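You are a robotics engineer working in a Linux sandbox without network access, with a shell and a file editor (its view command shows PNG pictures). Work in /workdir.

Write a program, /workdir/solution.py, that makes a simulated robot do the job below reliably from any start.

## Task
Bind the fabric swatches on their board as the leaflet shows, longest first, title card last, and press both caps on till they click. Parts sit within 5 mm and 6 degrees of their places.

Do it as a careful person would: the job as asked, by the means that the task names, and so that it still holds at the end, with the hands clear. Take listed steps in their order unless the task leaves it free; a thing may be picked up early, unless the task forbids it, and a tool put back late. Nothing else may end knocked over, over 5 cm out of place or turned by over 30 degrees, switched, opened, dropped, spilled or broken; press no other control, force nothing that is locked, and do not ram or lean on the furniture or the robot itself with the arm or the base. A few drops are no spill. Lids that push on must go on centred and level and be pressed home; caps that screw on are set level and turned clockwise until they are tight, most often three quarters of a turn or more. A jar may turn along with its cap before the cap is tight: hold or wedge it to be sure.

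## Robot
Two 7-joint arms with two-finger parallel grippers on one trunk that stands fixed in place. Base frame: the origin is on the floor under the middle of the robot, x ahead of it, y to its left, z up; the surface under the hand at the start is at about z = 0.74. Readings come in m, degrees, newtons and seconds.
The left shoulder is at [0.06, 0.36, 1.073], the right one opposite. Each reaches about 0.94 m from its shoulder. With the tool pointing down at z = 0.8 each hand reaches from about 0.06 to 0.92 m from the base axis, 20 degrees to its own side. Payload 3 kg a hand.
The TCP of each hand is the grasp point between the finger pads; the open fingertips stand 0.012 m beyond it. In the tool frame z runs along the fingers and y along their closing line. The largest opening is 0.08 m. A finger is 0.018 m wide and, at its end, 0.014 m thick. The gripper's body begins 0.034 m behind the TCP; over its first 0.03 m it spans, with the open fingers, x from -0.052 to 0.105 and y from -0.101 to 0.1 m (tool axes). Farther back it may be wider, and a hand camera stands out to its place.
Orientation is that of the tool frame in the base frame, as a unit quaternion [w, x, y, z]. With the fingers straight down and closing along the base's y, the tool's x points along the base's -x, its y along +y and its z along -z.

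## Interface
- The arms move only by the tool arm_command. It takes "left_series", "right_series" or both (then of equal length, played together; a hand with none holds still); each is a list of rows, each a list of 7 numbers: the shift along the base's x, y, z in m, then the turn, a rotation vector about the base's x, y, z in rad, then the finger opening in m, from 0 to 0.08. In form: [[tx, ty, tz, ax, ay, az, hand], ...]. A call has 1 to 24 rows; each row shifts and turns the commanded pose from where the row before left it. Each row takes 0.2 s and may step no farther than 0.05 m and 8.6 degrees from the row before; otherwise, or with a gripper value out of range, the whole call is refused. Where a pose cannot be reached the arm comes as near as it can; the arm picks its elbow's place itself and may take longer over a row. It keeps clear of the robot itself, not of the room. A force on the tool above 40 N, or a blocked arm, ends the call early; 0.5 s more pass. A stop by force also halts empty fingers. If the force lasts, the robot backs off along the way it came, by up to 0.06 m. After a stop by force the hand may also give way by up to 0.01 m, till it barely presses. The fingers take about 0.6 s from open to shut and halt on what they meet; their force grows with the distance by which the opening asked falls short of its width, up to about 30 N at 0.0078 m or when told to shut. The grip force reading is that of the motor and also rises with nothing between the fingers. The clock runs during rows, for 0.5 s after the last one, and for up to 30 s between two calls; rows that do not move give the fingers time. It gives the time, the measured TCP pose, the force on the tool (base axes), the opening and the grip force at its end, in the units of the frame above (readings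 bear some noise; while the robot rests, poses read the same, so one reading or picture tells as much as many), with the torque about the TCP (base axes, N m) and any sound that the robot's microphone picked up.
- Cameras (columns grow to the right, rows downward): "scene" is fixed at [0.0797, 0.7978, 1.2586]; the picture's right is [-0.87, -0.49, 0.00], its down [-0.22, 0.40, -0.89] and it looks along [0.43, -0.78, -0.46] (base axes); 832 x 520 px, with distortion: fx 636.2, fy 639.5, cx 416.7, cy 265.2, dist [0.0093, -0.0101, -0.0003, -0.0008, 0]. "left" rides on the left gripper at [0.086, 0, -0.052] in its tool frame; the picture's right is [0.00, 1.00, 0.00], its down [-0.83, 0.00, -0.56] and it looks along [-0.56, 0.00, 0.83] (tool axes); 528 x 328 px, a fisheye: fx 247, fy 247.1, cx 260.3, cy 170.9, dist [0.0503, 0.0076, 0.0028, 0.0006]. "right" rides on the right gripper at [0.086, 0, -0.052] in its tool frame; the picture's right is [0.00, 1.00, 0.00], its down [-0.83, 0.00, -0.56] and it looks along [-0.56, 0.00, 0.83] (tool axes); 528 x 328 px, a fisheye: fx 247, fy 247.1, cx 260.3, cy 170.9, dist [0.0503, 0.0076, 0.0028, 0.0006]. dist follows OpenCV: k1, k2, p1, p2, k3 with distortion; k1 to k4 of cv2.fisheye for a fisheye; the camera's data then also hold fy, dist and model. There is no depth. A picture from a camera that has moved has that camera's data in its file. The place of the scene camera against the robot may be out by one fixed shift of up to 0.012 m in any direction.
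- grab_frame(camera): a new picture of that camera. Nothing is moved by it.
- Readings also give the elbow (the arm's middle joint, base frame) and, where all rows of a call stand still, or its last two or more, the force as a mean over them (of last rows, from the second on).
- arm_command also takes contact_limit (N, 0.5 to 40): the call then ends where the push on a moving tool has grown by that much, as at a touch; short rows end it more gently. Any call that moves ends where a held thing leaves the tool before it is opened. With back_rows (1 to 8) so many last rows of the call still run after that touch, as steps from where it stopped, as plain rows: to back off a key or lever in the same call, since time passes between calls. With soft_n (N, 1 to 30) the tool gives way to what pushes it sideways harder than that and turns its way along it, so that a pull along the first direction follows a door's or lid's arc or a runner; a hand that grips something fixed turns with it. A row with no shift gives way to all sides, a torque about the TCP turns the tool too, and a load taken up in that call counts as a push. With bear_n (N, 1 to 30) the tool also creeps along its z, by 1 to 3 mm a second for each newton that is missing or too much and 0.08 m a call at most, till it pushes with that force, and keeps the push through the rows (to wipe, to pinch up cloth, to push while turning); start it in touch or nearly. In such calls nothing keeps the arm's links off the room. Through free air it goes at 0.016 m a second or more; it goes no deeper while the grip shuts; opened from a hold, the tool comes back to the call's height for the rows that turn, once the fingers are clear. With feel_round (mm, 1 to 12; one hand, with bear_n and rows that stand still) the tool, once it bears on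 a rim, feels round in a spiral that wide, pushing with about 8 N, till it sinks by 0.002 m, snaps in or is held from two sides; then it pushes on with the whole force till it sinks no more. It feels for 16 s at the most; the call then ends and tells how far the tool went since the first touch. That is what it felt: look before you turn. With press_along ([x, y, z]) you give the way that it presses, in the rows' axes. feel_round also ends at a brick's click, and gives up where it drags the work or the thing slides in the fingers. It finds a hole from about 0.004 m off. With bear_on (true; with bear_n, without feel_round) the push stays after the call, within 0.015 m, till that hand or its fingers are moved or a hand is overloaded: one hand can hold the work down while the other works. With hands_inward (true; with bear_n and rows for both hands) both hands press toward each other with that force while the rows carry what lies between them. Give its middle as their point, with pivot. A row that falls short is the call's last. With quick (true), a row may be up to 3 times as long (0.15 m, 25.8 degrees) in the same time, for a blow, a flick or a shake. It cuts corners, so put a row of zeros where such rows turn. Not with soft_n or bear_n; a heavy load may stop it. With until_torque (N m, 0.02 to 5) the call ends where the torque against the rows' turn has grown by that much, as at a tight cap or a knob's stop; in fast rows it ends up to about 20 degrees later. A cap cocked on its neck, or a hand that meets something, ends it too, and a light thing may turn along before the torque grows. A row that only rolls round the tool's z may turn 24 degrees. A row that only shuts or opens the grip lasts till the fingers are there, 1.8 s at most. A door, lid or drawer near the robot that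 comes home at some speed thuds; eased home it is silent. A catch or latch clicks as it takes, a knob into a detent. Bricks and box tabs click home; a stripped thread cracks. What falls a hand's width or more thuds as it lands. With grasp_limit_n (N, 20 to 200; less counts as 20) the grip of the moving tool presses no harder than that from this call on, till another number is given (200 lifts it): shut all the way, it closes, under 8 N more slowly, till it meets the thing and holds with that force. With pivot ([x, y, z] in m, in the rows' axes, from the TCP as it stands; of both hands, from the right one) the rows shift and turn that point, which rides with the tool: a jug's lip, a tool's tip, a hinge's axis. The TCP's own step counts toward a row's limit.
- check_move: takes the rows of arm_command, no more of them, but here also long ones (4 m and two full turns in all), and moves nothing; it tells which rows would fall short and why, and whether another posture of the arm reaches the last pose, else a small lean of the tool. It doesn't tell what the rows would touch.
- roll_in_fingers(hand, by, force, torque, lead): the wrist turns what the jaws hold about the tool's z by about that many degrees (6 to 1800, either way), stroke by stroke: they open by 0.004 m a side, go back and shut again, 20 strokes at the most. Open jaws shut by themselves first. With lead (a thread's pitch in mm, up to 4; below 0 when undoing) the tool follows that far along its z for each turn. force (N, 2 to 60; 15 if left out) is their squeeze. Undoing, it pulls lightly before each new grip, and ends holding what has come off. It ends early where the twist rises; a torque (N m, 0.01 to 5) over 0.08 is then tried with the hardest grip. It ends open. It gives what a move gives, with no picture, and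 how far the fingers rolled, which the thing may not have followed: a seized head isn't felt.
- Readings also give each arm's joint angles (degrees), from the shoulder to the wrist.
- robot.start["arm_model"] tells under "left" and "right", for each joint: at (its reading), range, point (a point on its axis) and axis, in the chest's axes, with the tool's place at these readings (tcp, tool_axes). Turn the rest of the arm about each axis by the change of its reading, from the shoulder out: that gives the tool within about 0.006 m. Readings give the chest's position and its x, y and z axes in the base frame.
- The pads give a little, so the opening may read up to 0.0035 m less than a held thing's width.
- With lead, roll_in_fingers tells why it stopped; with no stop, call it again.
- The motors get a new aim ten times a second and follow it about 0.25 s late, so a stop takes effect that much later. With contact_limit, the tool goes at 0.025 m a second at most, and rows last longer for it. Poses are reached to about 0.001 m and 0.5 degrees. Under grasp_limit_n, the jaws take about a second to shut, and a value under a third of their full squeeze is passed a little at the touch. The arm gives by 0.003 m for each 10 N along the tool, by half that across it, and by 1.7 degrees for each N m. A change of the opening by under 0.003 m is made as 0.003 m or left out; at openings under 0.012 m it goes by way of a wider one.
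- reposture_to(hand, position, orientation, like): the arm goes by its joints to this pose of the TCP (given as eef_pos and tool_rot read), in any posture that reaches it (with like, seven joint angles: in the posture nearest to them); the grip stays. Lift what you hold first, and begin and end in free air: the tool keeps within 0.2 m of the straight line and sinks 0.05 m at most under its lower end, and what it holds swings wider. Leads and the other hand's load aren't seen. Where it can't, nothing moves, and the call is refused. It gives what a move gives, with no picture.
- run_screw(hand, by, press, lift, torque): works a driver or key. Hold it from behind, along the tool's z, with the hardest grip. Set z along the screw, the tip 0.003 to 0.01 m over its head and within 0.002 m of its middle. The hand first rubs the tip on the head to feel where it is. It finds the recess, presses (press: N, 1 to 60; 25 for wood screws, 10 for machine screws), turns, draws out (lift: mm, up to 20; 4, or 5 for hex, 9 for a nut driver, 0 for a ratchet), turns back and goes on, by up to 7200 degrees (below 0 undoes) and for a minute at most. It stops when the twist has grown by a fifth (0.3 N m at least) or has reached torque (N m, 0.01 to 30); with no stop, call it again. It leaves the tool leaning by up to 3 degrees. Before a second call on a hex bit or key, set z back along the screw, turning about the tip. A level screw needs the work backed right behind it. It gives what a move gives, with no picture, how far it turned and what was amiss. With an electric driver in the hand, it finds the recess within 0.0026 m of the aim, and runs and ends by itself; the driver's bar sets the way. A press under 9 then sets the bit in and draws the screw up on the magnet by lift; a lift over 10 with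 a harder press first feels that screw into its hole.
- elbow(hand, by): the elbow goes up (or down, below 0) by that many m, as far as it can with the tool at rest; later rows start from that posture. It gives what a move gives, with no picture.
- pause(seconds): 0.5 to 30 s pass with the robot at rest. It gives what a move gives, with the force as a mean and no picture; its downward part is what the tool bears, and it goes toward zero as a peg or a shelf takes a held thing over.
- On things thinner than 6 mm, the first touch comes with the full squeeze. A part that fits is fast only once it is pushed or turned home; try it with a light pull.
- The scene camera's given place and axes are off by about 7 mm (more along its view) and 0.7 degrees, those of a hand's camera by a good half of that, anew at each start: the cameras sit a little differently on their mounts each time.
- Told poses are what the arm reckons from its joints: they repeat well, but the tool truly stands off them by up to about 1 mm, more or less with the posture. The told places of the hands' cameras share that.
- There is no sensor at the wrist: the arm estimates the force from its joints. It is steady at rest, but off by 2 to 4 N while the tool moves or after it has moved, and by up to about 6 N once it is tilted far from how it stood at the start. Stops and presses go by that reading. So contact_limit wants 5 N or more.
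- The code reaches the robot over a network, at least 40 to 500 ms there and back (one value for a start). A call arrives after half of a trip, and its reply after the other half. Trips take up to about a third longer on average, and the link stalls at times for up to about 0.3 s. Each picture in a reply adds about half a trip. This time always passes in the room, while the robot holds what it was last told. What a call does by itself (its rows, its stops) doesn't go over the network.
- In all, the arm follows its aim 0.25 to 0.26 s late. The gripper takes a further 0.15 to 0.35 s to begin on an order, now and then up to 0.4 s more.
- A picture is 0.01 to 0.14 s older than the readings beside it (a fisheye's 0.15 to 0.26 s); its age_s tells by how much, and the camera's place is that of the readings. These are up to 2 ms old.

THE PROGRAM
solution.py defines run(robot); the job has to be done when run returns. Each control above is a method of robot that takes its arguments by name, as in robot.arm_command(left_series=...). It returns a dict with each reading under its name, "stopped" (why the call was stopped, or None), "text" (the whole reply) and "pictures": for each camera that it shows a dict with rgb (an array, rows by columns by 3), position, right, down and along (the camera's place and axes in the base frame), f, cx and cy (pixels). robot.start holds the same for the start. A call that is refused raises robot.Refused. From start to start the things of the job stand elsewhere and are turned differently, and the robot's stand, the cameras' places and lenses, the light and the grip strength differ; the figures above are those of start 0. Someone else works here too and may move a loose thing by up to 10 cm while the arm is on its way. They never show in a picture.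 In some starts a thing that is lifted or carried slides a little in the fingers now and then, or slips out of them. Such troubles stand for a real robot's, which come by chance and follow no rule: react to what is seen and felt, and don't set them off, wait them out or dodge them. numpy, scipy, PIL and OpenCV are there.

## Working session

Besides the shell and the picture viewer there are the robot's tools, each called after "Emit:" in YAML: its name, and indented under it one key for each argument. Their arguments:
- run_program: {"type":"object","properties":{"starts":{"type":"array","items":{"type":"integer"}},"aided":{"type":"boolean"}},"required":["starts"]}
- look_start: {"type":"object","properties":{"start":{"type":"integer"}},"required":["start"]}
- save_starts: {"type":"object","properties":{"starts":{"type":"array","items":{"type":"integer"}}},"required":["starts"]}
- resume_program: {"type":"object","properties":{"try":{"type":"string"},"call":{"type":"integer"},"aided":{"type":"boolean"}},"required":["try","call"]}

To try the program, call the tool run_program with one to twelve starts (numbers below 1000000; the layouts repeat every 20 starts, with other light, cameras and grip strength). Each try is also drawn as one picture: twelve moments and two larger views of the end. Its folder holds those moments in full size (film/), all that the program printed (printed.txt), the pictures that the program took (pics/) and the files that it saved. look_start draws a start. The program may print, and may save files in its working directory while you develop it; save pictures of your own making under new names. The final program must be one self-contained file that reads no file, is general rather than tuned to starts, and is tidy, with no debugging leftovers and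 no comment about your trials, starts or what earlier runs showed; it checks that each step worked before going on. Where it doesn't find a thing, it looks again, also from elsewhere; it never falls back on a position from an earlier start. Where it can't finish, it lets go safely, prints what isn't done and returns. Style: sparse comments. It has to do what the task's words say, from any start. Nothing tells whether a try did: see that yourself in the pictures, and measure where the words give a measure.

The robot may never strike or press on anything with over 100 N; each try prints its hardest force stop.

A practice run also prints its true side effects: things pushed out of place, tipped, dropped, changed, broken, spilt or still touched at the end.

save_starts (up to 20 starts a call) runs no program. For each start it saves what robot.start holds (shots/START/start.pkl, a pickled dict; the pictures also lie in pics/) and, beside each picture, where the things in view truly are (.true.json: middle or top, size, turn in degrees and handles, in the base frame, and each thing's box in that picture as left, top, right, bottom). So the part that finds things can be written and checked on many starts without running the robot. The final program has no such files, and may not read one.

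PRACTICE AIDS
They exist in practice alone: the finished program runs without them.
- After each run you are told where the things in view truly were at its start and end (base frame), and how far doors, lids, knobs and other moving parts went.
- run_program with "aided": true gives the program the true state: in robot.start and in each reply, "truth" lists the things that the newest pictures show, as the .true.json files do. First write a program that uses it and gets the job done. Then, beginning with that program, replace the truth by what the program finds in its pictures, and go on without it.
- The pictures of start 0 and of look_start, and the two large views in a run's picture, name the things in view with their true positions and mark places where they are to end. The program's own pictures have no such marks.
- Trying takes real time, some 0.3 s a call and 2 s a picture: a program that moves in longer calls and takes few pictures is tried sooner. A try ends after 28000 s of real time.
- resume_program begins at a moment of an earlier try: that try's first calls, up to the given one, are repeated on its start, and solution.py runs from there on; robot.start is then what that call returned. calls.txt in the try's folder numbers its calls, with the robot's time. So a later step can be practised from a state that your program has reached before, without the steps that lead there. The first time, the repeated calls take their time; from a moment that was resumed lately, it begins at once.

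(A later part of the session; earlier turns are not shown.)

View /workdir/pics/a.png

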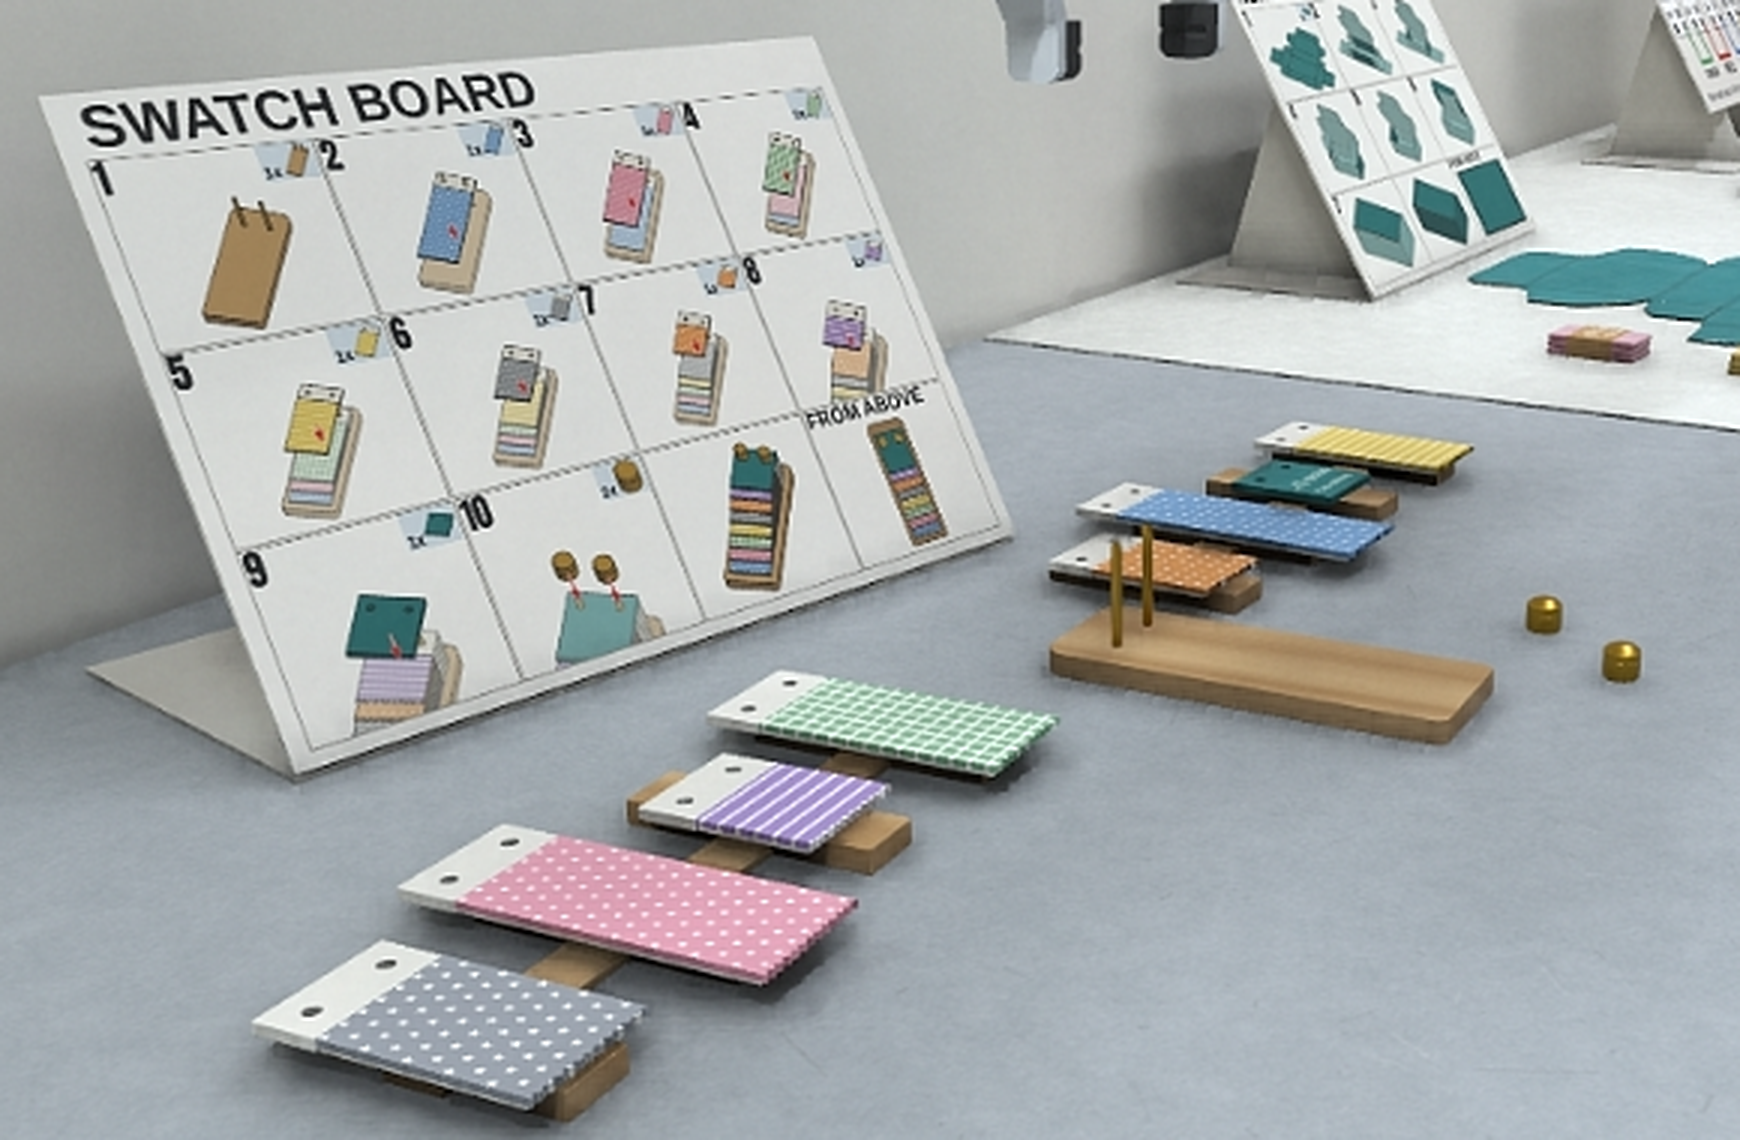

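Emit:
look_start:
  start: 4

```text
t: 0.0
left_eef_pos: [0.5663, 0.2634, 1.0454]
left_tool_rot: [0.0, 0.0, 1.0, 0.0]
left_wrist_force: [0.0, 0.0, 0.0]
left_torque: [0.0, 0.0, 0.0]
left_opening: 0.0801
left_finger_force: 0.1
left_joint angles: [4.0, -3.9, 6.7, 127.2, 0.6, 56.7, 10.4]
left_elbow: [0.1189, 0.3461, 1.394]
right_eef_pos: [0.4931, -0.2138, 1.074]
right_tool_rot: [0.0, 0.0, 1.0, 0.0]
right_wrist_force: [0.0, 0.0, 0.0]
right_torque: [0.0, 0.0, 0.0]
right_opening: 0.0801
right_finger_force: 0.1
right_joint angles: [9.2, -15.8, 9.0, 135.3, 2.8, 60.3, 16.5]
right_elbow: [0.0501, -0.349, 1.399]
chest position: [-0.0001, -0.0, 1.0728]
chest axes: [[1.0, -0.0002, 0.0], [0.0002, 1.0, 0.0], [0.0, 0.0, 1.0]]
pictures: runs/002_start4/pics/000_scene.png, runs/002_start4/pics/000_right.png, runs/002_start4/pics/000_left.png
```

```bash
mkdir -p /workdir/dev; cd /workdir; cat > dev/base.py <<'EOF'
import numpy as np, pickle, time
from scipy.spatial.transform import Rotation as Rot
DOWN = np.array([[-1.,0,0],[0,1,0],[0,0,-1]])
def tool(yaw, pitch=0.0):
    return Rot.from_euler('z',yaw,degrees=True).as_matrix() @ Rot.from_euler('y',pitch,degrees=True).as_matrix() @ DOWN
class A:
    def __init__(s, robot):
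        s.r=robot; s.last=robot.start; s.grip={h:robot.start[h+'_opening'] for h in('left','right')}; s.n=0
        s.grip={h:min(0.08,g) for h,g in s.grip.items()}
    def pose(s,h):
        q=s.last[h+'_tool_rot']
        return np.array(s.last[h+'_eef_pos']), Rot.from_quat([q[1],q[2],q[3],q[0]]).as_matrix()
    def go(s,h,p=None,R=None,g=None,step=0.04,hold=0,**kw):
        p0,R0=s.pose(h)
        p=p0 if p is None else np.array(p,float); R=R0 if R is None else R
        if g is not None: s.grip[h]=g
        d=p-p0; w=Rot.from_matrix(R@R0.T).as_rotvec()
        n=max(1,int(np.ceil(max(np.linalg.norm(d)/step,np.degrees(np.linalg.norm(w))/8.4))))
        rows=[[*(d/n),*(w/n),s.grip[h]]]*n+[[0,0,0,0,0,0,s.grip[h]]]*hold
        rows=[[float(x) for x in r] for r in rows]
        for i in range(0,len(rows),24):
            s.last=s.r.arm_command(**{h+'_series':rows[i:i+24]},**kw)
            if s.last['stopped']: break
        L=s.last
        print('go',h,np.round(p,4),'->',L[h+'_eef_pos'],'F',L[h+'_wrist_force'],'T',L[h+'_torque'],'open',L[h+'_opening'],L[h+'_finger_force'],'stop',L['stopped'],'pics',list(L.get('pictures',{})),'t',L['t'])
        return L
    def snap(s,cam,name):
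        r=s.r.grab_frame(camera=cam)
        d={k:v for k,v in s.last.items() if k!='pictures'}
        d['pic']=r['pictures'][cam]; d['cam']=cam; d['truth']=r.get('truth')
        pickle.dump(d,open(f'{name}.pkl','wb'))
        return r
EOF
cat dev/base.py > solution.py; cat >> solution.py <<'EOF'
def run(robot):
    a=A(robot)
    h='left'
    L=a.go(h,[0.60,0.25,0.95],tool(0)); print(L['text']); print(L.keys())
    r=a.snap(h,'a0'); print(r['text']); print(r.keys())
    a.go(h,[0.77,0.2,0.80],tool(6)); a.snap(h,'a1')
    a.go(h,[0.82,0.2,0.79],tool(6)); a.snap(h,'a2')
    a.go(h,[0.70,0.053,0.86],tool(3)); a.snap(h,'a3')
    a.go(h,[0.69,0.053,0.815],tool(3)); a.snap(h,'a4')
    a.go(h,[0.74,0.053,0.83],tool(3)); a.snap(h,'a5')
    a.go(h,[0.55,-0.06,0.83],tool(3)); 
    a.go(h,[0.53,-0.079,0.78],tool(3)); a.snap(h,'a6')
    a.go(h,[0.53,0.1,0.95],tool(0))
    a.go('right',[0.78,-0.2,0.80],tool(0)); a.snap('right','a7')
EOF
```

```text
(no output)
```

Emit:
run_program:
  starts: [4]
  aided: true

```text
start 4: the program ran to its end; ended at 21 s after 18 calls; force stops 0; side effects: none; picture: runs/003_start4/film.png
truly, at the start (base frame, m): swatch board middle [0.615, 0.049, 0.771], turned -87.0 degrees; fabric swatch middle [0.721, -0.126, 0.753], turned -91.0 degrees; fabric swatch middle [0.705, 0.37, 0.753], turned -84.0 degrees; fabric swatch middle [0.721, 0.197, 0.753], turned -84.0 degrees; fabric swatch middle [0.719, -0.3, 0.753], turned -91.0 degrees; fabric swatch middle [0.696, 0.457, 0.753], turned -84.0 degrees; fabric swatch middle [0.722, -0.039, 0.753], turned -91.0 degrees; fabric swatch middle [0.713, 0.283, 0.753], turned -84.0 degrees; title card middle [0.72, -0.213, 0.753], turned -91.0 degrees; brass cap middle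 [0.528, -0.079, 0.748], turned 5.0 degrees; brass cap middle [0.476, -0.036, 0.748], turned -89.0 degrees; card rest middle [0.709, 0.327, 0.745], turned -84.0 degrees; card rest middle [0.721, -0.17, 0.745], turned -91.0 degrees
truly, at the end (base frame, m): swatch board middle [0.615, 0.049, 0.771], turned -87.0 degrees; fabric swatch middle [0.721, -0.126, 0.753], turned -91.0 degrees; fabric swatch middle [0.705, 0.37, 0.753], turned -84.0 degrees; fabric swatch middle [0.721, 0.197, 0.753], turned -84.0 degrees; fabric swatch middle [0.719, -0.3, 0.753], turned -91.0 degrees; fabric swatch middle [0.696, 0.457, 0.753], turned -84.0 degrees; fabric swatch middle [0.722, -0.039, 0.753], turned -91.0 degrees; fabric swatch middle [0.713, 0.283, 0.753], turned -84.0 degrees; title card middle [0.72, -0.213, 0.753], turned -91.0 degrees; brass cap middle [0.528, -0.079, 0.748], turned 5.0 degrees; brass cap middle [0.476, -0.036, 0.748], turned -89.0 degrees; card rest middle [0.721, -0.17, 0.745], turned -91.0 degrees; card rest middle [0.709, 0.327, 0.745], turned -84.0 degrees; swatch leaflet middle [0.962, 0.117, 0.873], turned -101.0 degrees
1.3
t: 1.3
left_eef_pos: [0.5997, 0.2495, 0.9503]
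left_tool_rot: [0.0, 0.0, 1.0, 0.0]
left_wrist_force: [0.7, -0.3, -0.2]
left_torque: [-0.09, 0.18, 0.09]
left_opening: 0.0801
left_finger_force: 0.1
left_joint angles: [4.7, 9.6, 7.0, 125.6, -1.7, 45.0, 12.8]
left_elbow: [0.1919, 0.3391, 1.3711]
right_eef_pos: [0.4928, -0.2139, 1.0741]
right_tool_rot: [0.0, 0.0, 1.0, 0.0]
right_wrist_force: [-0.5, 0.7, 0.3]
right_torque: [-0.12, -0.03, 0.15]
right_opening: 0.0801
right_finger_force: 0.1
right_joint angles: [9.2, -15.8, 9.0, 135.3, 2.8, 60.3, 16.5]
right_elbow: [0.0501, -0.349, 1.399]
left joints allow a turn about the tool's z of: [260.0, -110.0]
chest position: [-0.0004, -0.0001, 1.0728]
chest axes: [[1.0, 0.0, 0.0003], [0.0, 1.0, 0.0001], [-0.0003, -0.0001, 1.0]]
dict_keys(['stopped', 'text', 't', 'left_eef_pos', 'left_tool_rot', 'left_wrist_force', 'left_torque', 'left_opening', 'left_finger_force', 'left_joint angles', 'left_elbow', 'right_eef_pos', 'right_tool_rot', 'right_wrist_force', 'right_torque', 'right_opening', 'right_finger_force', 'right_joint angles', 'right_elbow', "left joints allow a turn about the tool's z of", 'chest position', 'chest axes', 'truth', 'pictures'])
taken
dict_keys(['stopped', 'text', 'taken', 'truth', 'pictures'])
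go left [0.77 0.2  0.8 ] -> [0.7692, 0.2008, 0.7993] F [1.5, 0.2, 0.1] T [0.07, 0.32, 0.02] open 0.0801 0.1 stop None pics [] t 3.5
go left [0.82 0.2  0.79] -> [0.8208, 0.1996, 0.7897] F [0.2, 0.0, 0.1] T [-0.25, -0.01, 0.08] open 0.0801 0.2 stop None pics [] t 4.9
go left [0.7   0.053 0.86 ] -> [0.7012, 0.0539, 0.8599] F [-0.1, -0.2, -0.9] T [0.11, 0.01, 0.15] open 0.0801 0.1 stop None pics [] t 7.9
go left [0.69  0.053 0.815] -> [0.69, 0.0528, 0.8159] F [0.4, -0.6, 1.1] T [0.15, 0.18, 0.13] open 0.0801 0.1 stop None pics [] t 9.3
go left [0.74  0.053 0.83 ] -> [0.7386, 0.0528, 0.8294] F [1.2, -0.2, 0.4] T [0.14, 0.35, 0.06] open 0.0801 0.1 stop None pics [] t 11.6
go left [ 0.55 -0.06  0.83] -> [0.5506, -0.0591, 0.8299] F [0.9, -0.7, -1.3] T [0.11, 0.19, 0.2] open 0.0801 0.0 stop None pics [] t 13.8
go left [ 0.53  -0.079  0.78 ] -> [0.5298, -0.0803, 0.7807] F [0.1, -1.6, 1.1] T [0.24, 0.09, 0.1] open 0.0801 0.1 stop None pics [] t 14.9
go left [0.53 0.1  0.95] -> [0.5294, 0.1004, 0.9501] F [0.2, -1.5, -0.1] T [0.18, 0.04, 0.05] open 0.0801 0.1 stop None pics [] t 17.4
go right [ 0.78 -0.2   0.8 ] -> [0.7796, -0.1992, 0.7998] F [-0.8, -0.9, 1.3] T [-0.08, -0.13, -0.08] open 0.0801 0.1 stop None pics [] t 20.1
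```

```bash
cd /workdir; ls -R runs/003_start4 | head -50; cat runs/003_start4/calls.txt | cut -c1-200; head -3 runs/003_start4/printed.txt; cat > dev/mont.py <<'EOF'
import sys,pickle,numpy as np,cv2
from PIL import Image
def mont(ims,cols,scale,out):
    ims=[cv2.resize(i,None,fx=scale,fy=scale,interpolation=cv2.INTER_CUBIC) if scale!=1 else i for i in ims]
    H=max(i.shape[0] for i in ims);W=max(i.shape[1] for i in ims)
    rows=(len(ims)+cols-1)//cols
    M=np.zeros((rows*H,cols*W,3),np.uint8)
    for k,i in enumerate(ims): M[k//cols*H:k//cols*H+i.shape[0],k%cols*W:k%cols*W+i.shape[1]]=i
    Image.fromarray(M).save(out)
if __name__=='__main__':
    out,cols,scale=sys.argv[1],int(sys.argv[2]),float(sys.argv[3])
    ims=[pickle.load(open(f,'rb'))['pic']['rgb'] if f.endswith('pkl') else np.array(Image.open(f).convert('RGB')) for f in sys.argv[4:]]
    mont(ims,cols,scale,out)
EOF
python3 dev/mont.py pics/a.png 2 1.8 $(find runs/003_start4 -name 'a[1-6].pkl' | sort)
```

```text
runs/003_start4:
a0.pkl
a1.pkl
a2.pkl
a3.pkl
a4.pkl
a5.pkl
a6.pkl
a7.pkl
calls.txt
film
film.png
pics
printed.txt
solution.py

runs/003_start4/film:
00_0s.png
01_0s.png
02_5s.png
03_5s.png
04_5s.png
05_12s.png
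06_12s.png
07_17s.png
08_17s.png
09_17s.png
10_21s.png
11_21s.png

runs/003_start4/pics:
000_left.json
000_left.png
000_right.json
000_right.png
000_scene.json
000_scene.png
002_left.json
002_left.png
004_left.json
004_left.png
006_left.json
006_left.png
009_left.json
009_left.png
011_left.json
011_left.png
014_left.json
014_left.png
017_left.json
1 1.3 s arm_command
2 1.5 s grab_frame
3 3.5 s arm_command
4 3.7 s grab_frame
5 4.9 s arm_command
6 5.2 s grab_frame
7 7.9 s arm_command
8 8.1 s grab_frame
9 9.3 s arm_command
10 9.6 s grab_frame
11 11.6 s arm_command
12 11.8 s grab_frame
13 13.8 s arm_command
14 14.9 s arm_command
15 15.2 s grab_frame
16 17.4 s arm_command
17 20.1 s arm_command
18 20.4 s grab_frame
go left [0.6  0.25 0.95] -> [0.5997, 0.2495, 0.9503] F [0.7, -0.3, -0.2] T [-0.09, 0.18, 0.09] open 0.0801 0.1 stop None pics [] t 1.3
t: 1.3
left_eef_pos: [0.5997, 0.2495, 0.9503]
```

View /workdir/pics/a.png

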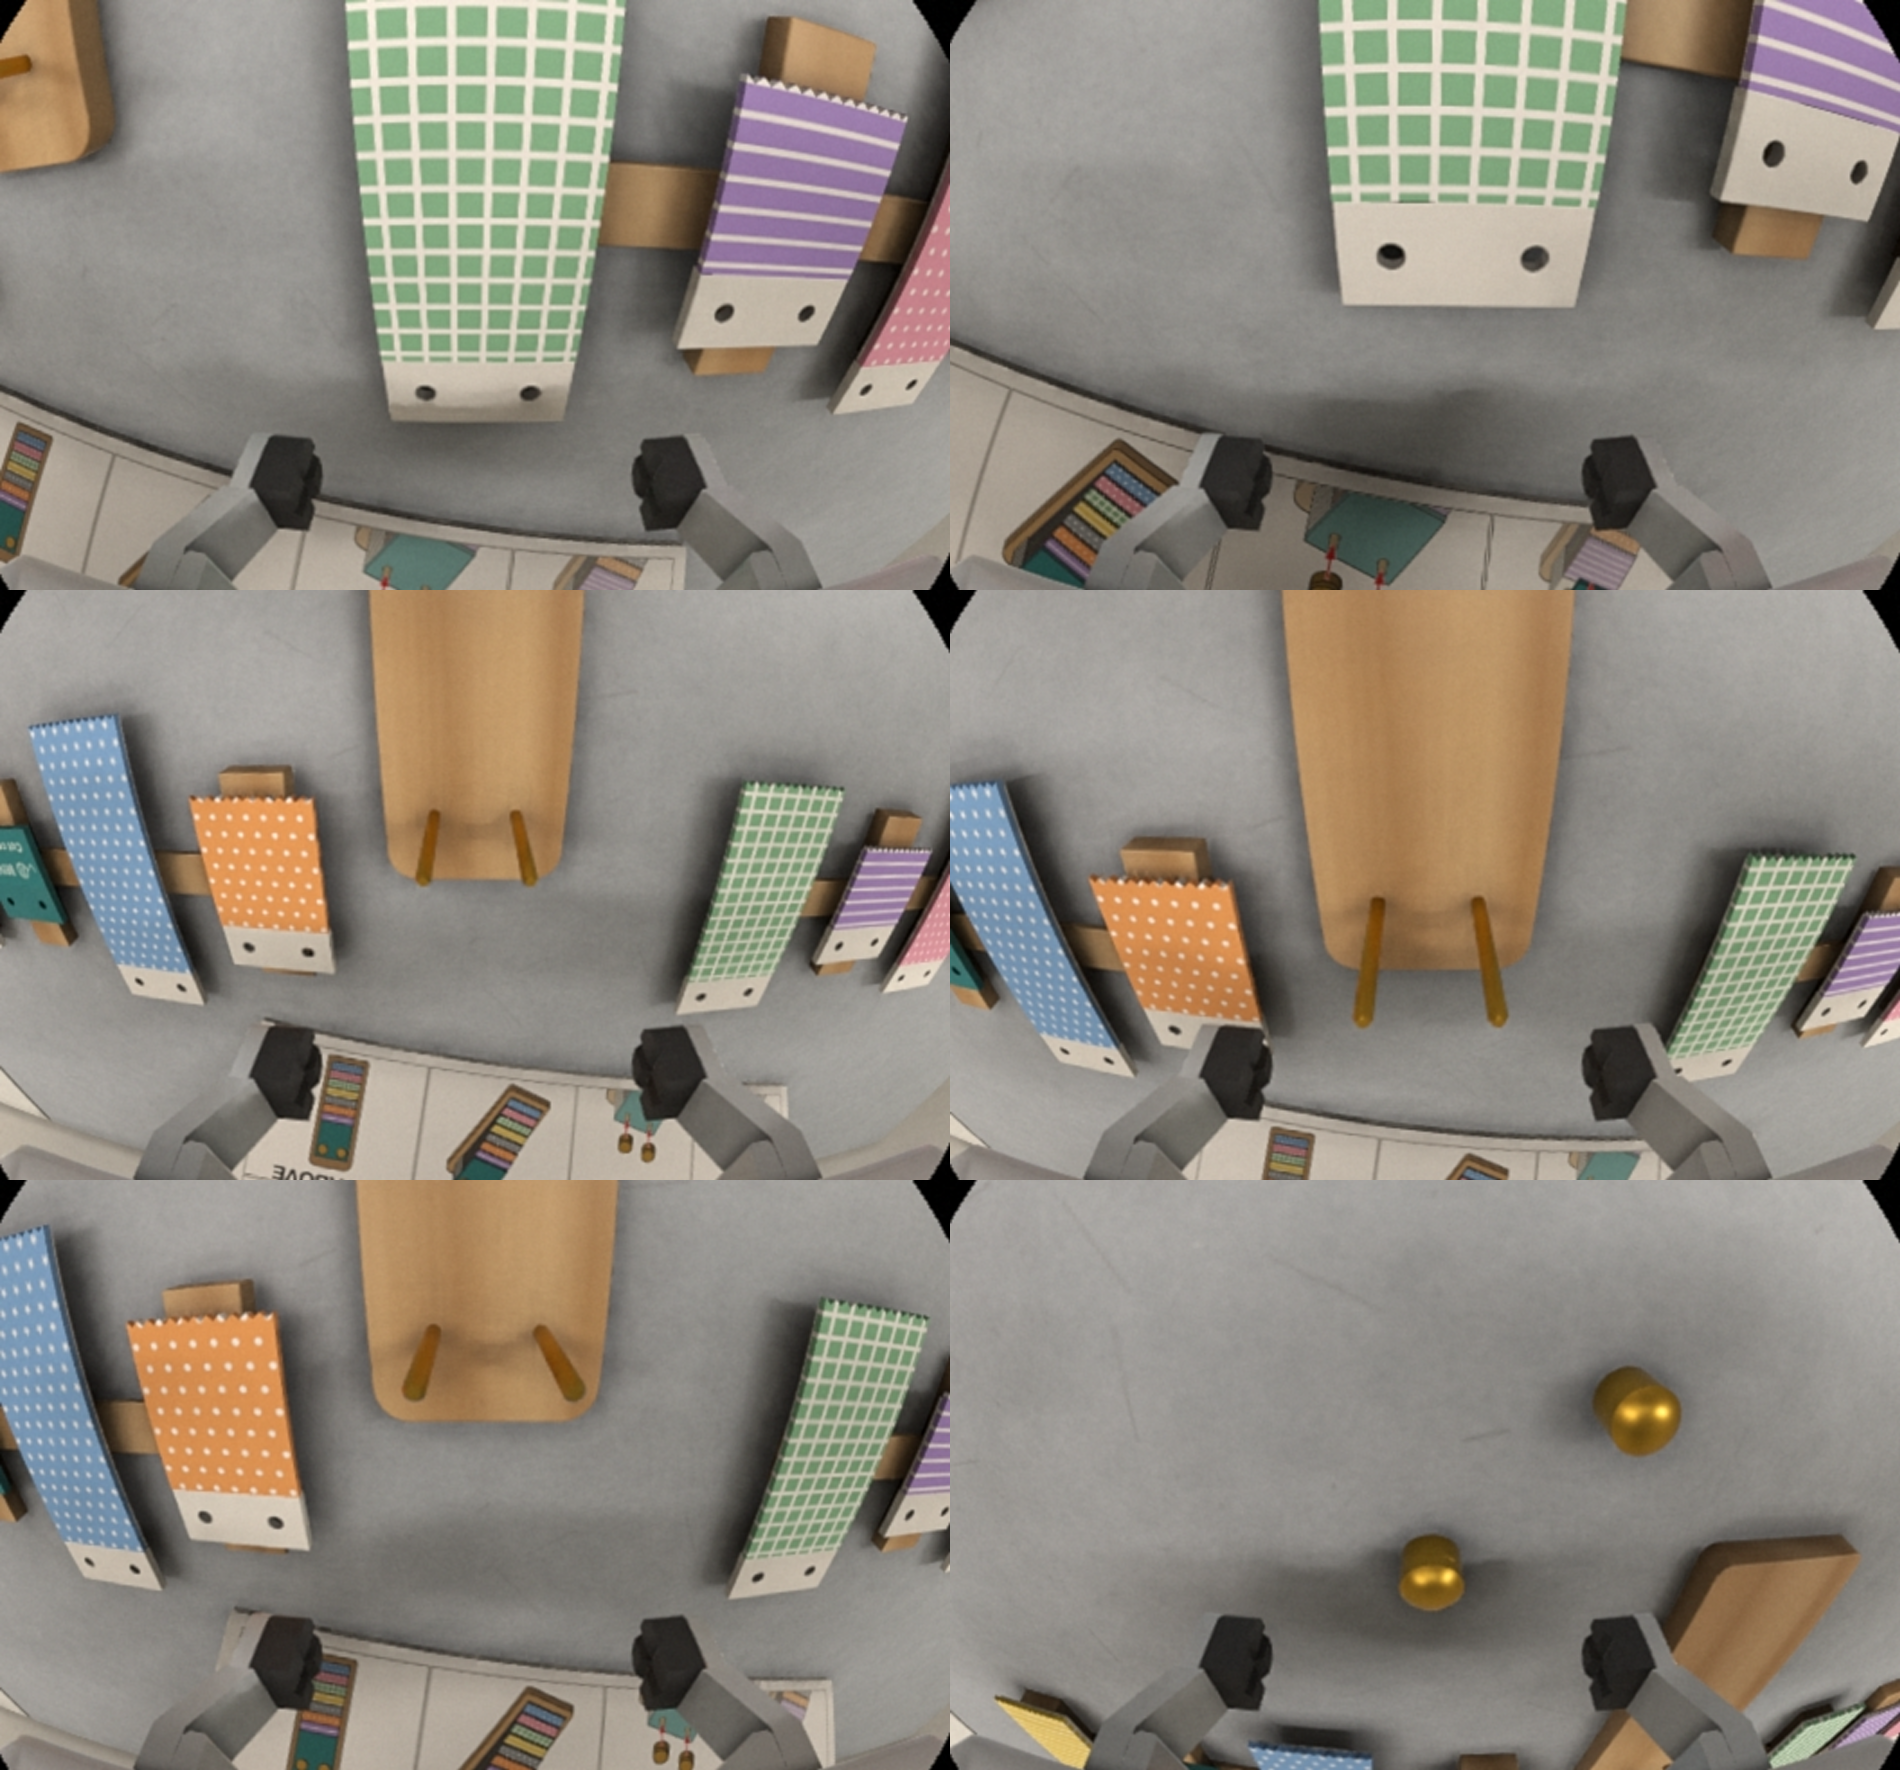

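```bash
cd /workdir; cat > dev/geo.py <<'EOF'
import numpy as np, cv2, pickle
from scipy.spatial.transform import Rotation as Rot
class View:
    def __init__(s,p):
        s.rgb=p['rgb']; s.o=np.array(p['position'],float)
        R=np.array([p['right'],p['down'],p['along']],float).T
        u,_,vt=np.linalg.svd(R); s.R=u@vt
        s.f=np.array([p['f'],p.get('fy',p['f'])]); s.c=np.array([p['cx'],p['cy']]); s.k=np.array(p['dist']); s.fish=p['model']=='fisheye'
    def project(s,P):
        q=(np.asarray(P,float)-s.o)@s.R
        if s.fish:
            r=np.hypot(q[...,0],q[...,1])+1e-12; t=np.arctan2(r,q[...,2]); t2=t*t
            d=t*(1+t2*(s.k[0]+t2*(s.k[1]+t2*(s.k[2]+t2*s.k[3]))))
            return q[...,:2]*(d/r)[...,None]*s.f+s.c
        x=q[...,0]/q[...,2];y=q[...,1]/q[...,2];r2=x*x+y*y;k=s.k
        g=1+r2*(k[0]+r2*(k[1]+r2*k[4]))
        return np.stack([x*g+2*k[2]*x*y+k[3]*(r2+2*x*x),y*g+k[2]*(r2+2*y*y)+2*k[3]*x*y],-1)*s.f+s.c
    def ray(s,uv):
        m=(np.asarray(uv,float)-s.c)/s.f; d=np.linalg.norm(m,axis=-1)+1e-12; t=d.copy()
        for _ in range(12):
            t2=t*t; t=d/(1+t2*(s.k[0]+t2*(s.k[1]+t2*(s.k[2]+t2*s.k[3]))))
        return np.concatenate([m*(np.sin(t)/d)[...,None],np.cos(t)[...,None]],-1)@s.R.T
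    def hit(s,uv,z):
        r=s.ray(uv); return s.o+r*((z-s.o[2])/r[...,2])[...,None]
    def ortho(s,c,yaw,z,hx,hy,res):
        a=np.arange(-hx,hx,res);b=np.arange(-hy,hy,res)
        A,B=np.meshgrid(a,b,indexing='ij');cs,sn=np.cos(np.radians(yaw)),np.sin(np.radians(yaw))
        P=np.stack([c[0]+A*cs-B*sn,c[1]+A*sn+B*cs,np.full_like(A,z)],-1)
        uv=s.project(P).astype(np.float32)
        return cv2.remap(s.rgb,uv[...,0],uv[...,1],cv2.INTER_CUBIC)
def load(f):
    d=pickle.load(open(f,'rb')); return d,View(d['pic'])
EOF
cat > /tmp/t.py <<'EOF'
import sys; sys.path.insert(0,'/workdir/dev')
from geo import *; from mont import mont
R='/workdir/runs/003_start4/'
ims=[]
def grid(im,step):
    im=im.copy(); im[::step,:]=im[::step,:]*0.6; im[:,::step]=im[:,::step]*0.6; return im
for f,c,yaw,z in [('a2',(0.721+0.055*np.cos(.105),0.197+.055*.105),6,0.756),('a1',(0.721+0.055*np.cos(.105),0.197+.055*.105),6,0.756),('a4',(0.69,0.053),3,0.752),('a4',(0.69,0.053),3,0.802),('a5',(0.69,0.053),3,0.752),('a7',(0.735,-0.213),-1,0.756)]:
    d,v=load(R+f+'.pkl')
    ims.append(grid(v.ortho(c,yaw,z,0.04,0.045,0.00015),1000))
    h=d['cam'];q=d[h+'_tool_rot'];Rt=Rot.from_quat([q[1],q[2],q[3],q[0]]).as_matrix()
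    print(f,Rt.T@(v.o-d[h+'_eef_pos']),(Rt.T@v.R).round(4).T.tolist(),d['pic']['age_s'],q)
mont(ims,3,1,'/workdir/pics/a.png')
EOF
python3 /tmp/t.py
```

```text
a2 [ 0.0865688   0.00061597 -0.05155117] [[0.0007, 1.0, -0.0015], [-0.8256, -0.0003, -0.5643], [-0.5643, 0.0017, 0.8256]] 0.227 [0.001, -0.051, 0.999, -0.003]
a1 [ 0.08659569  0.0007982  -0.05091522] [[-0.0015, 1.0, 0.0006], [-0.8262, -0.0009, -0.5634], [-0.5634, -0.0014, 0.8262]] 0.242 [0.0, -0.052, 0.999, 0.002]
a4 [ 0.08614796  0.00121047 -0.05097434] [[0.0005, 1.0, -0.0011], [-0.8272, -0.0002, -0.562], [-0.562, 0.0012, 0.8272]] 0.233 [0.001, -0.025, 1.0, 0.001]
a4 [ 0.08614796  0.00121047 -0.05097434] [[0.0005, 1.0, -0.0011], [-0.8272, -0.0002, -0.562], [-0.562, 0.0012, 0.8272]] 0.233 [0.001, -0.025, 1.0, 0.001]
a5 [ 0.0860696   0.00072102 -0.05175368] [[0.0011, 1.0, -0.0012], [-0.8271, 0.0003, -0.5621], [-0.5621, 0.0016, 0.8271]] 0.236 [-0.002, -0.024, 1.0, -0.001]
a7 [ 0.08600651 -0.0003     -0.05145639] [[0.0003, 1.0, -0.0005], [-0.8247, -0.0, -0.5656], [-0.5656, 0.0006, 0.8247]] 0.219 [-0.002, 0.0, 1.0, 0.0]
```

View /workdir/pics/a.png

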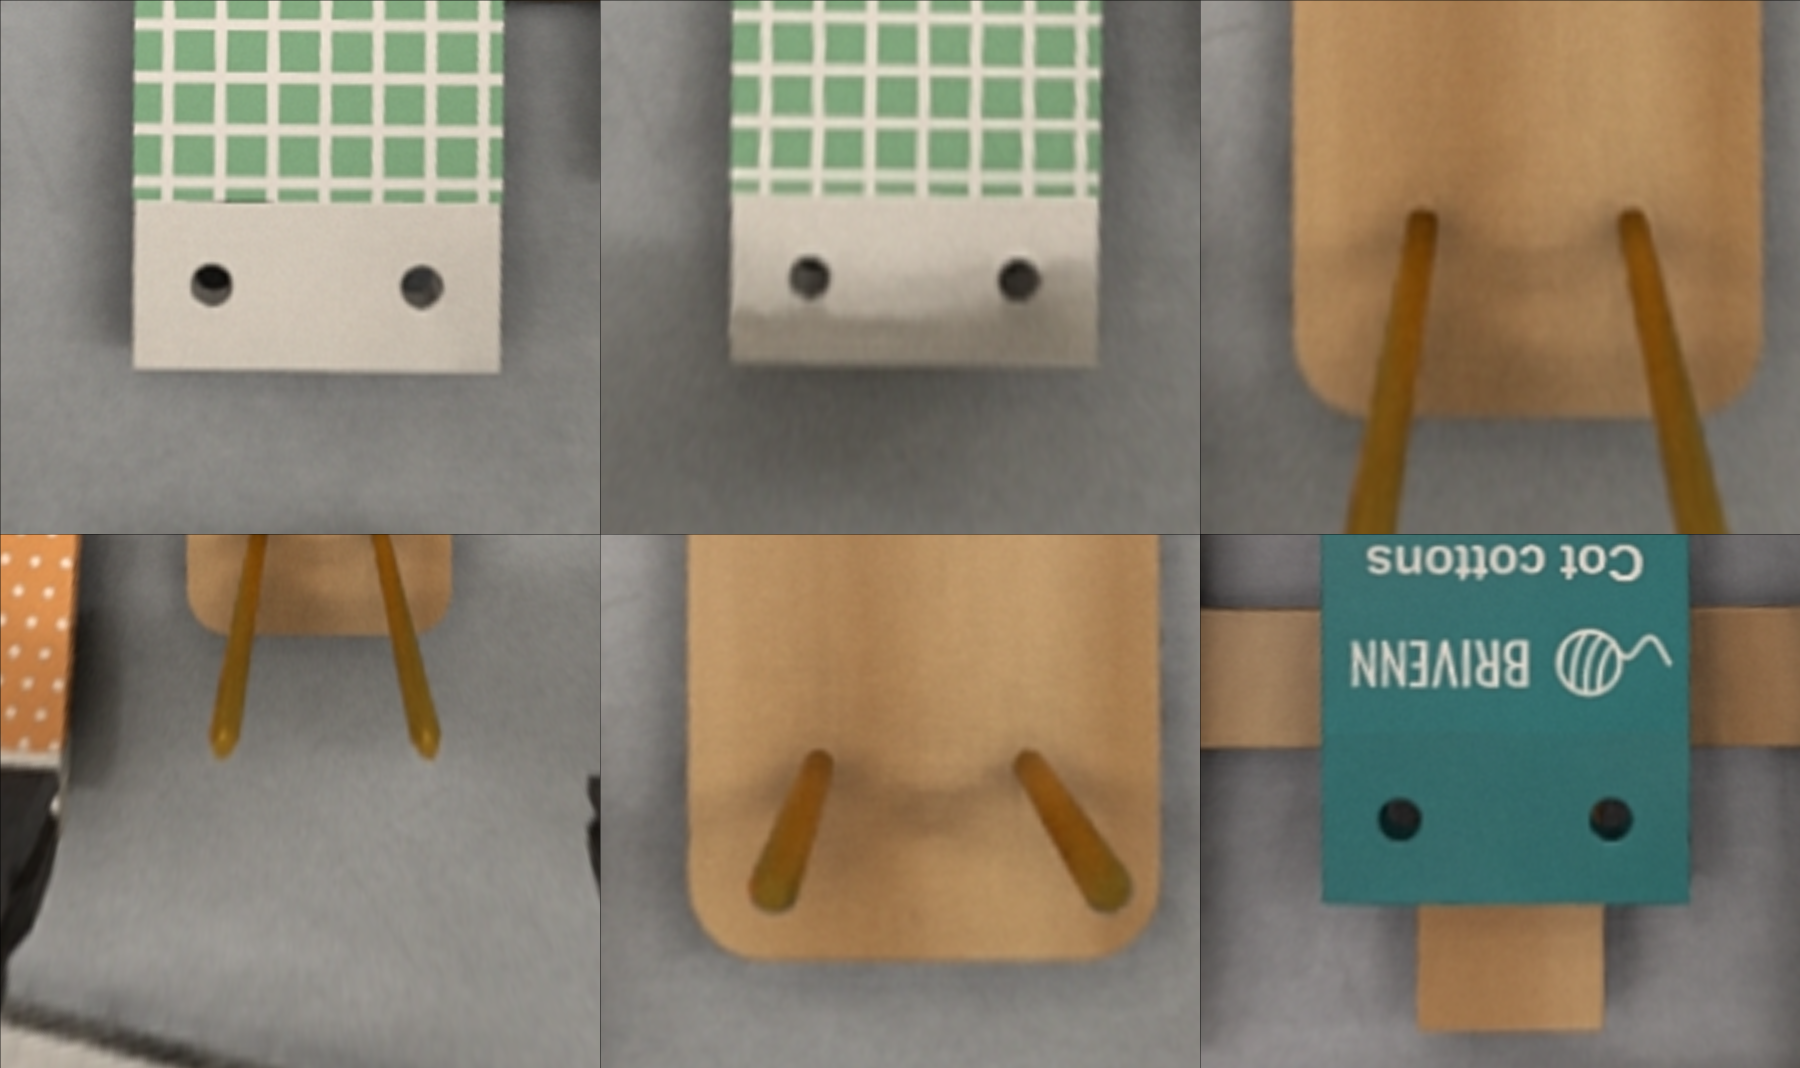

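```bash
cd /workdir; cat dev/base.py > solution.py; cat >> solution.py <<'EOF'
def run(robot):
    a=A(robot)
    h='left'
    def show(t,L):
        print(t,L[h+'_eef_pos'],L[h+'_tool_rot'],L[h+'_wrist_force'],L['t'])
    def cam():
        p=robot.grab_frame(camera=h)['pictures'][h]; print('   cam',p['position'],p['right'],p['along'])
    def rows(r,**k):
        L=robot.arm_command(left_series=r,**k); a.last=L; return L
    p0=np.array(robot.start['left_eef_pos'])
    d=np.array([0.65,0.05,0.85])-p0
    show('move',rows([[*(d/8),0,0,0,0.08]]*8)); cam()
    for i in range(3): show('pause',robot.pause(seconds=0.5))
    cam()
    show('zero',rows([[0,0,0,0,0,0,0.08]]))
    show('zero',rows([[0,0,0,0,0,0,0.08]]*3))
    for i in range(4): show('x+0.3',rows([[0.0003,0,0,0,0,0,0.08]]))
    for i in range(4): show('y+0.3',rows([[0,0.0003,0,0,0,0,0.08]]))
    for i in range(3): show('y-1',rows([[0,-0.001,0,0,0,0,0.08]]))
    show('pause',robot.pause(seconds=0.5))
    show('z+20',rows([[0,0,0.005,0,0,0,0.08]]*4))
    show('pause',robot.pause(seconds=0.5))
    for i in range(4): show('z-5',rows([[0,0,-0.0025,0,0,0,0.08]]*2))
    show('pause',robot.pause(seconds=0.5))
    show('z+20',rows([[0,0,0.005,0,0,0,0.08]]*4+[[0,0,0,0,0,0,0.08]]*4))
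    show('z-20 cl',rows([[0,0,-0.005,0,0,0,0.08]]*4,contact_limit=6))
    show('pause',robot.pause(seconds=0.5))
    show('big',rows([[0,0.04,0.01,0,0,0,0.08]]*6+[[0,0,0,0,0,0,0.08]]*4))
    show('pause',robot.pause(seconds=0.5))
    show('back',rows([[0,-0.04,-0.01,0,0,0,0.08]]*6+[[0,0,0,0,0,0,0.08]]*4))
    show('pause',robot.pause(seconds=0.5)); cam()
    print(robot.check_move(left_series=[[0,0,0,0,0,-3.14,0.08]])['text'])
    print(robot.check_move(left_series=[[0,0,0,0,0,3.14,0.08]])['text'])
    print(robot.check_move(left_series=[[0.05,-0.4,-0.08,0,0,0,0.08]]))
EOF
```

```text
(no output)
```

Emit:
run_program:
  starts: [4]

```text
start 4: the program ran to its end; ended at 45 s after 38 calls; force stops 0; side effects: none; picture: runs/004_start4/film.png
truly, at the start (base frame, m): swatch board middle [0.615, 0.049, 0.771], turned -87.0 degrees; fabric swatch middle [0.721, -0.126, 0.753], turned -91.0 degrees; fabric swatch middle [0.705, 0.37, 0.753], turned -84.0 degrees; fabric swatch middle [0.721, 0.197, 0.753], turned -84.0 degrees; fabric swatch middle [0.719, -0.3, 0.753], turned -91.0 degrees; fabric swatch middle [0.696, 0.457, 0.753], turned -84.0 degrees; fabric swatch middle [0.722, -0.039, 0.753], turned -91.0 degrees; fabric swatch middle [0.713, 0.283, 0.753], turned -84.0 degrees; title card middle [0.72, -0.213, 0.753], turned -91.0 degrees; brass cap middle [0.528, -0.079, 0.748], turned 5.0 degrees; brass cap middle [0.476, -0.036, 0.748], turned -89.0 degrees; card rest middle [0.709, 0.327, 0.745], turned -84.0 degrees; card rest middle [0.721, -0.17, 0.745], turned -91.0 degrees
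truly, at the end (base frame, m): swatch board middle [0.615, 0.049, 0.771], turned -87.0 degrees; fabric swatch middle [0.721, -0.126, 0.753], turned -91.0 degrees; fabric swatch middle [0.705, 0.37, 0.753], turned -84.0 degrees; fabric swatch middle [0.721, 0.197, 0.753], turned -84.0 degrees; fabric swatch middle [0.719, -0.3, 0.753], turned -91.0 degrees; fabric swatch middle [0.696, 0.457, 0.753], turned -84.0 degrees; fabric swatch middle [0.722, -0.039, 0.753], turned -91.0 degrees; fabric swatch middle [0.713, 0.283, 0.753], turned -84.0 degrees; title card middle [0.72, -0.213, 0.753], turned -91.0 degrees; brass cap middle [0.528, -0.079, 0.748], turned 5.0 degrees; brass cap middle [0.476, -0.036, 0.748], turned -89.0 degrees; card rest middle [0.721, -0.17, 0.745], turned -91.0 degrees; card rest middle [0.709, 0.327, 0.745], turned -84.0 degrees; swatch leaflet middle [0.962, 0.117, 0.873], turned -101.0 degrees
1.0, 0.0] [0.8, -0.5, 0.0] 11.3
x+0.3 [0.6506, 0.0494, 0.8503] [0.001, 0.0, 1.0, 0.0] [0.6, -0.3, -0.1] 12.2
x+0.3 [0.6505, 0.0498, 0.8503] [0.0, 0.0, 1.0, 0.0] [0.1, 0.1, -0.2] 13.2
x+0.3 [0.6514, 0.0503, 0.8502] [0.0, 0.0, 1.0, 0.0] [0.2, 0.0, -0.3] 14.1
y+0.3 [0.6513, 0.0503, 0.8502] [0.0, 0.0, 1.0, 0.0] [0.2, 0.1, -0.3] 15.2
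y+0.3 [0.6513, 0.0503, 0.8502] [0.0, 0.0, 1.0, 0.0] [0.2, 0.0, -0.3] 16.1
y+0.3 [0.6513, 0.0503, 0.8502] [0.0, 0.0, 1.0, 0.0] [0.3, 0.0, -0.3] 17.1
y+0.3 [0.6507, 0.0511, 0.8504] [0.0, 0.0, 1.0, 0.0] [0.6, -0.3, -0.3] 18.0
y-1 [0.6514, 0.0501, 0.8505] [0.0, 0.0, 1.0, 0.0] [0.4, -0.7, -0.7] 18.9
y-1 [0.6511, 0.0487, 0.8504] [0.0, 0.0, 1.0, 0.0] [0.8, -0.4, -0.8] 19.9
y-1 [0.6516, 0.048, 0.8502] [0.0, 0.0, 1.0, 0.0] [0.7, -0.2, -0.6] 20.8
pause [0.6516, 0.048, 0.8503] [0.0, 0.0, 1.0, 0.0] [0.6, -0.2, -0.6] 22.0
z+20 [0.6512, 0.0478, 0.8703] [0.001, 0.0, 1.0, 0.0] [0.5, -0.4, -0.6] 23.6
pause [0.6512, 0.0478, 0.8701] [0.0, 0.0, 1.0, 0.0] [0.4, -0.4, -0.7] 24.8
z-5 [0.6513, 0.0478, 0.865] [0.0, 0.0, 1.0, 0.0] [0.0, -0.2, 0.5] 26.0
z-5 [0.6512, 0.0476, 0.8602] [0.001, 0.0, 1.0, 0.0] [0.1, -0.3, 0.1] 27.1
z-5 [0.6515, 0.0476, 0.8556] [0.0, 0.0, 1.0, 0.0] [0.4, -1.2, -0.4] 28.2
z-5 [0.6513, 0.0479, 0.8506] [0.0, 0.0, 1.0, 0.0] [0.4, -0.6, -0.3] 29.3
pause [0.6513, 0.0478, 0.8506] [0.0, 0.0, 1.0, 0.0] [0.4, -0.6, -0.3] 30.6
z+20 [0.6512, 0.0475, 0.8699] [0.0, 0.0, 1.0, 0.0] [0.7, -1.4, -1.0] 33.0
z-20 cl [0.6514, 0.0479, 0.8503] [0.0, 0.0, 1.0, 0.0] [0.8, -1.6, 0.7] 34.6
pause [0.6513, 0.0481, 0.85] [0.0, 0.0, 1.0, 0.0] [0.7, -1.5, 0.4] 35.8
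big [0.6511, 0.288, 0.9101] [0.0, 0.0, 1.0, 0.0] [0.6, -1.1, -0.6] 38.5
pause [0.6511, 0.288, 0.9101] [0.0, 0.0, 1.0, 0.0] [0.6, -1.1, -0.7] 39.8
back [0.6514, 0.0478, 0.8505] [0.0, 0.0, 1.0, 0.0] [-0.2, -1.2, -0.5] 42.5
pause [0.6514, 0.0478, 0.8505] [0.0, 0.0, 1.0, 0.0] [-0.2, -1.3, -0.4] 43.7
   cam [0.565  0.0488 0.902 ] [-2.e-04  1.e+00  9.e-04] [ 0.5639  0.0009 -0.8259]
every row is in reach
left hand would fall short: row 1 (row 1: joint 7 at its end (1 is at the shoulder); short by 0.0 m and 52.0 degrees; another posture of the arm reaches the last pose)
{'stopped': None, 'text': 'left hand would fall short: row 1 (row 1: the arm is stretched; short by 0.199 m and 0.0 degrees; no clear posture reaches the last pose from here)', 'left hand would fall short': 'row 1 (row 1: the arm is stretched; short by 0.199 m and 0.0 degrees; no clear posture reaches the last pose from here)', 'pictures': {}}
```

```bash
cd /workdir; cat $(ls -d runs/* | tail -1)/printed.txt
```

```text
move [0.65, 0.0501, 0.8501] [0.0, 0.0, 1.0, 0.0] [0.7, -0.5, 0.0] 3.0
   cam [0.5635 0.0511 0.9016] [-2.e-04  1.e+00  7.e-04] [ 5.636e-01  7.000e-04 -8.261e-01]
pause [0.65, 0.0501, 0.8501] [0.0, 0.0, 1.0, 0.0] [0.7, -0.4, 0.1] 4.6
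pause [0.65, 0.0501, 0.8501] [0.0, 0.0, 1.0, 0.0] [0.8, -0.5, 0.0] 5.8
pause [0.65, 0.0501, 0.8501] [0.0, 0.0, 1.0, 0.0] [0.8, -0.5, 0.1] 7.1
   cam [0.5636 0.0511 0.9016] [-2.e-04  1.e+00  7.e-04] [ 5.636e-01  7.000e-04 -8.261e-01]
zero [0.65, 0.0501, 0.8502] [0.0, 0.0, 1.0, 0.0] [0.8, -0.5, 0.1] 9.1
zero [0.65, 0.0501, 0.8502] [0.0, 0.0, 1.0, 0.0] [0.8, -0.6, 0.0] 10.4
x+0.3 [0.65, 0.0501, 0.8501] [0.0, 0.0, 1.0, 0.0] [0.8, -0.5, 0.0] 11.3
x+0.3 [0.6506, 0.0494, 0.8503] [0.001, 0.0, 1.0, 0.0] [0.6, -0.3, -0.1] 12.2
x+0.3 [0.6505, 0.0498, 0.8503] [0.0, 0.0, 1.0, 0.0] [0.1, 0.1, -0.2] 13.2
x+0.3 [0.6514, 0.0503, 0.8502] [0.0, 0.0, 1.0, 0.0] [0.2, 0.0, -0.3] 14.1
y+0.3 [0.6513, 0.0503, 0.8502] [0.0, 0.0, 1.0, 0.0] [0.2, 0.1, -0.3] 15.2
y+0.3 [0.6513, 0.0503, 0.8502] [0.0, 0.0, 1.0, 0.0] [0.2, 0.0, -0.3] 16.1
y+0.3 [0.6513, 0.0503, 0.8502] [0.0, 0.0, 1.0, 0.0] [0.3, 0.0, -0.3] 17.1
y+0.3 [0.6507, 0.0511, 0.8504] [0.0, 0.0, 1.0, 0.0] [0.6, -0.3, -0.3] 18.0
y-1 [0.6514, 0.0501, 0.8505] [0.0, 0.0, 1.0, 0.0] [0.4, -0.7, -0.7] 18.9
y-1 [0.6511, 0.0487, 0.8504] [0.0, 0.0, 1.0, 0.0] [0.8, -0.4, -0.8] 19.9
y-1 [0.6516, 0.048, 0.8502] [0.0, 0.0, 1.0, 0.0] [0.7, -0.2, -0.6] 20.8
pause [0.6516, 0.048, 0.8503] [0.0, 0.0, 1.0, 0.0] [0.6, -0.2, -0.6] 22.0
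z+20 [0.6512, 0.0478, 0.8703] [0.001, 0.0, 1.0, 0.0] [0.5, -0.4, -0.6] 23.6
pause [0.6512, 0.0478, 0.8701] [0.0, 0.0, 1.0, 0.0] [0.4, -0.4, -0.7] 24.8
z-5 [0.6513, 0.0478, 0.865] [0.0, 0.0, 1.0, 0.0] [0.0, -0.2, 0.5] 26.0
z-5 [0.6512, 0.0476, 0.8602] [0.001, 0.0, 1.0, 0.0] [0.1, -0.3, 0.1] 27.1
z-5 [0.6515, 0.0476, 0.8556] [0.0, 0.0, 1.0, 0.0] [0.4, -1.2, -0.4] 28.2
z-5 [0.6513, 0.0479, 0.8506] [0.0, 0.0, 1.0, 0.0] [0.4, -0.6, -0.3] 29.3
pause [0.6513, 0.0478, 0.8506] [0.0, 0.0, 1.0, 0.0] [0.4, -0.6, -0.3] 30.6
z+20 [0.6512, 0.0475, 0.8699] [0.0, 0.0, 1.0, 0.0] [0.7, -1.4, -1.0] 33.0
z-20 cl [0.6514, 0.0479, 0.8503] [0.0, 0.0, 1.0, 0.0] [0.8, -1.6, 0.7] 34.6
pause [0.6513, 0.0481, 0.85] [0.0, 0.0, 1.0, 0.0] [0.7, -1.5, 0.4] 35.8
big [0.6511, 0.288, 0.9101] [0.0, 0.0, 1.0, 0.0] [0.6, -1.1, -0.6] 38.5
pause [0.6511, 0.288, 0.9101] [0.0, 0.0, 1.0, 0.0] [0.6, -1.1, -0.7] 39.8
back [0.6514, 0.0478, 0.8505] [0.0, 0.0, 1.0, 0.0] [-0.2, -1.2, -0.5] 42.5
pause [0.6514, 0.0478, 0.8505] [0.0, 0.0, 1.0, 0.0] [-0.2, -1.3, -0.4] 43.7
   cam [0.565  0.0488 0.902 ] [-2.e-04  1.e+00  9.e-04] [ 0.5639  0.0009 -0.8259]
every row is in reach
left hand would fall short: row 1 (row 1: joint 7 at its end (1 is at the shoulder); short by 0.0 m and 52.0 degrees; another posture of the arm reaches the last pose)
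{'stopped': None, 'text': 'left hand would fall short: row 1 (row 1: the arm is stretched; short by 0.199 m and 0.0 degrees; no clear posture reaches the last pose from here)', 'left hand would fall short': 'row 1 (row 1: the arm is stretched; short by 0.199 m and 0.0 degrees; no clear posture reaches the last pose from here)', 'pictures': {}}
```

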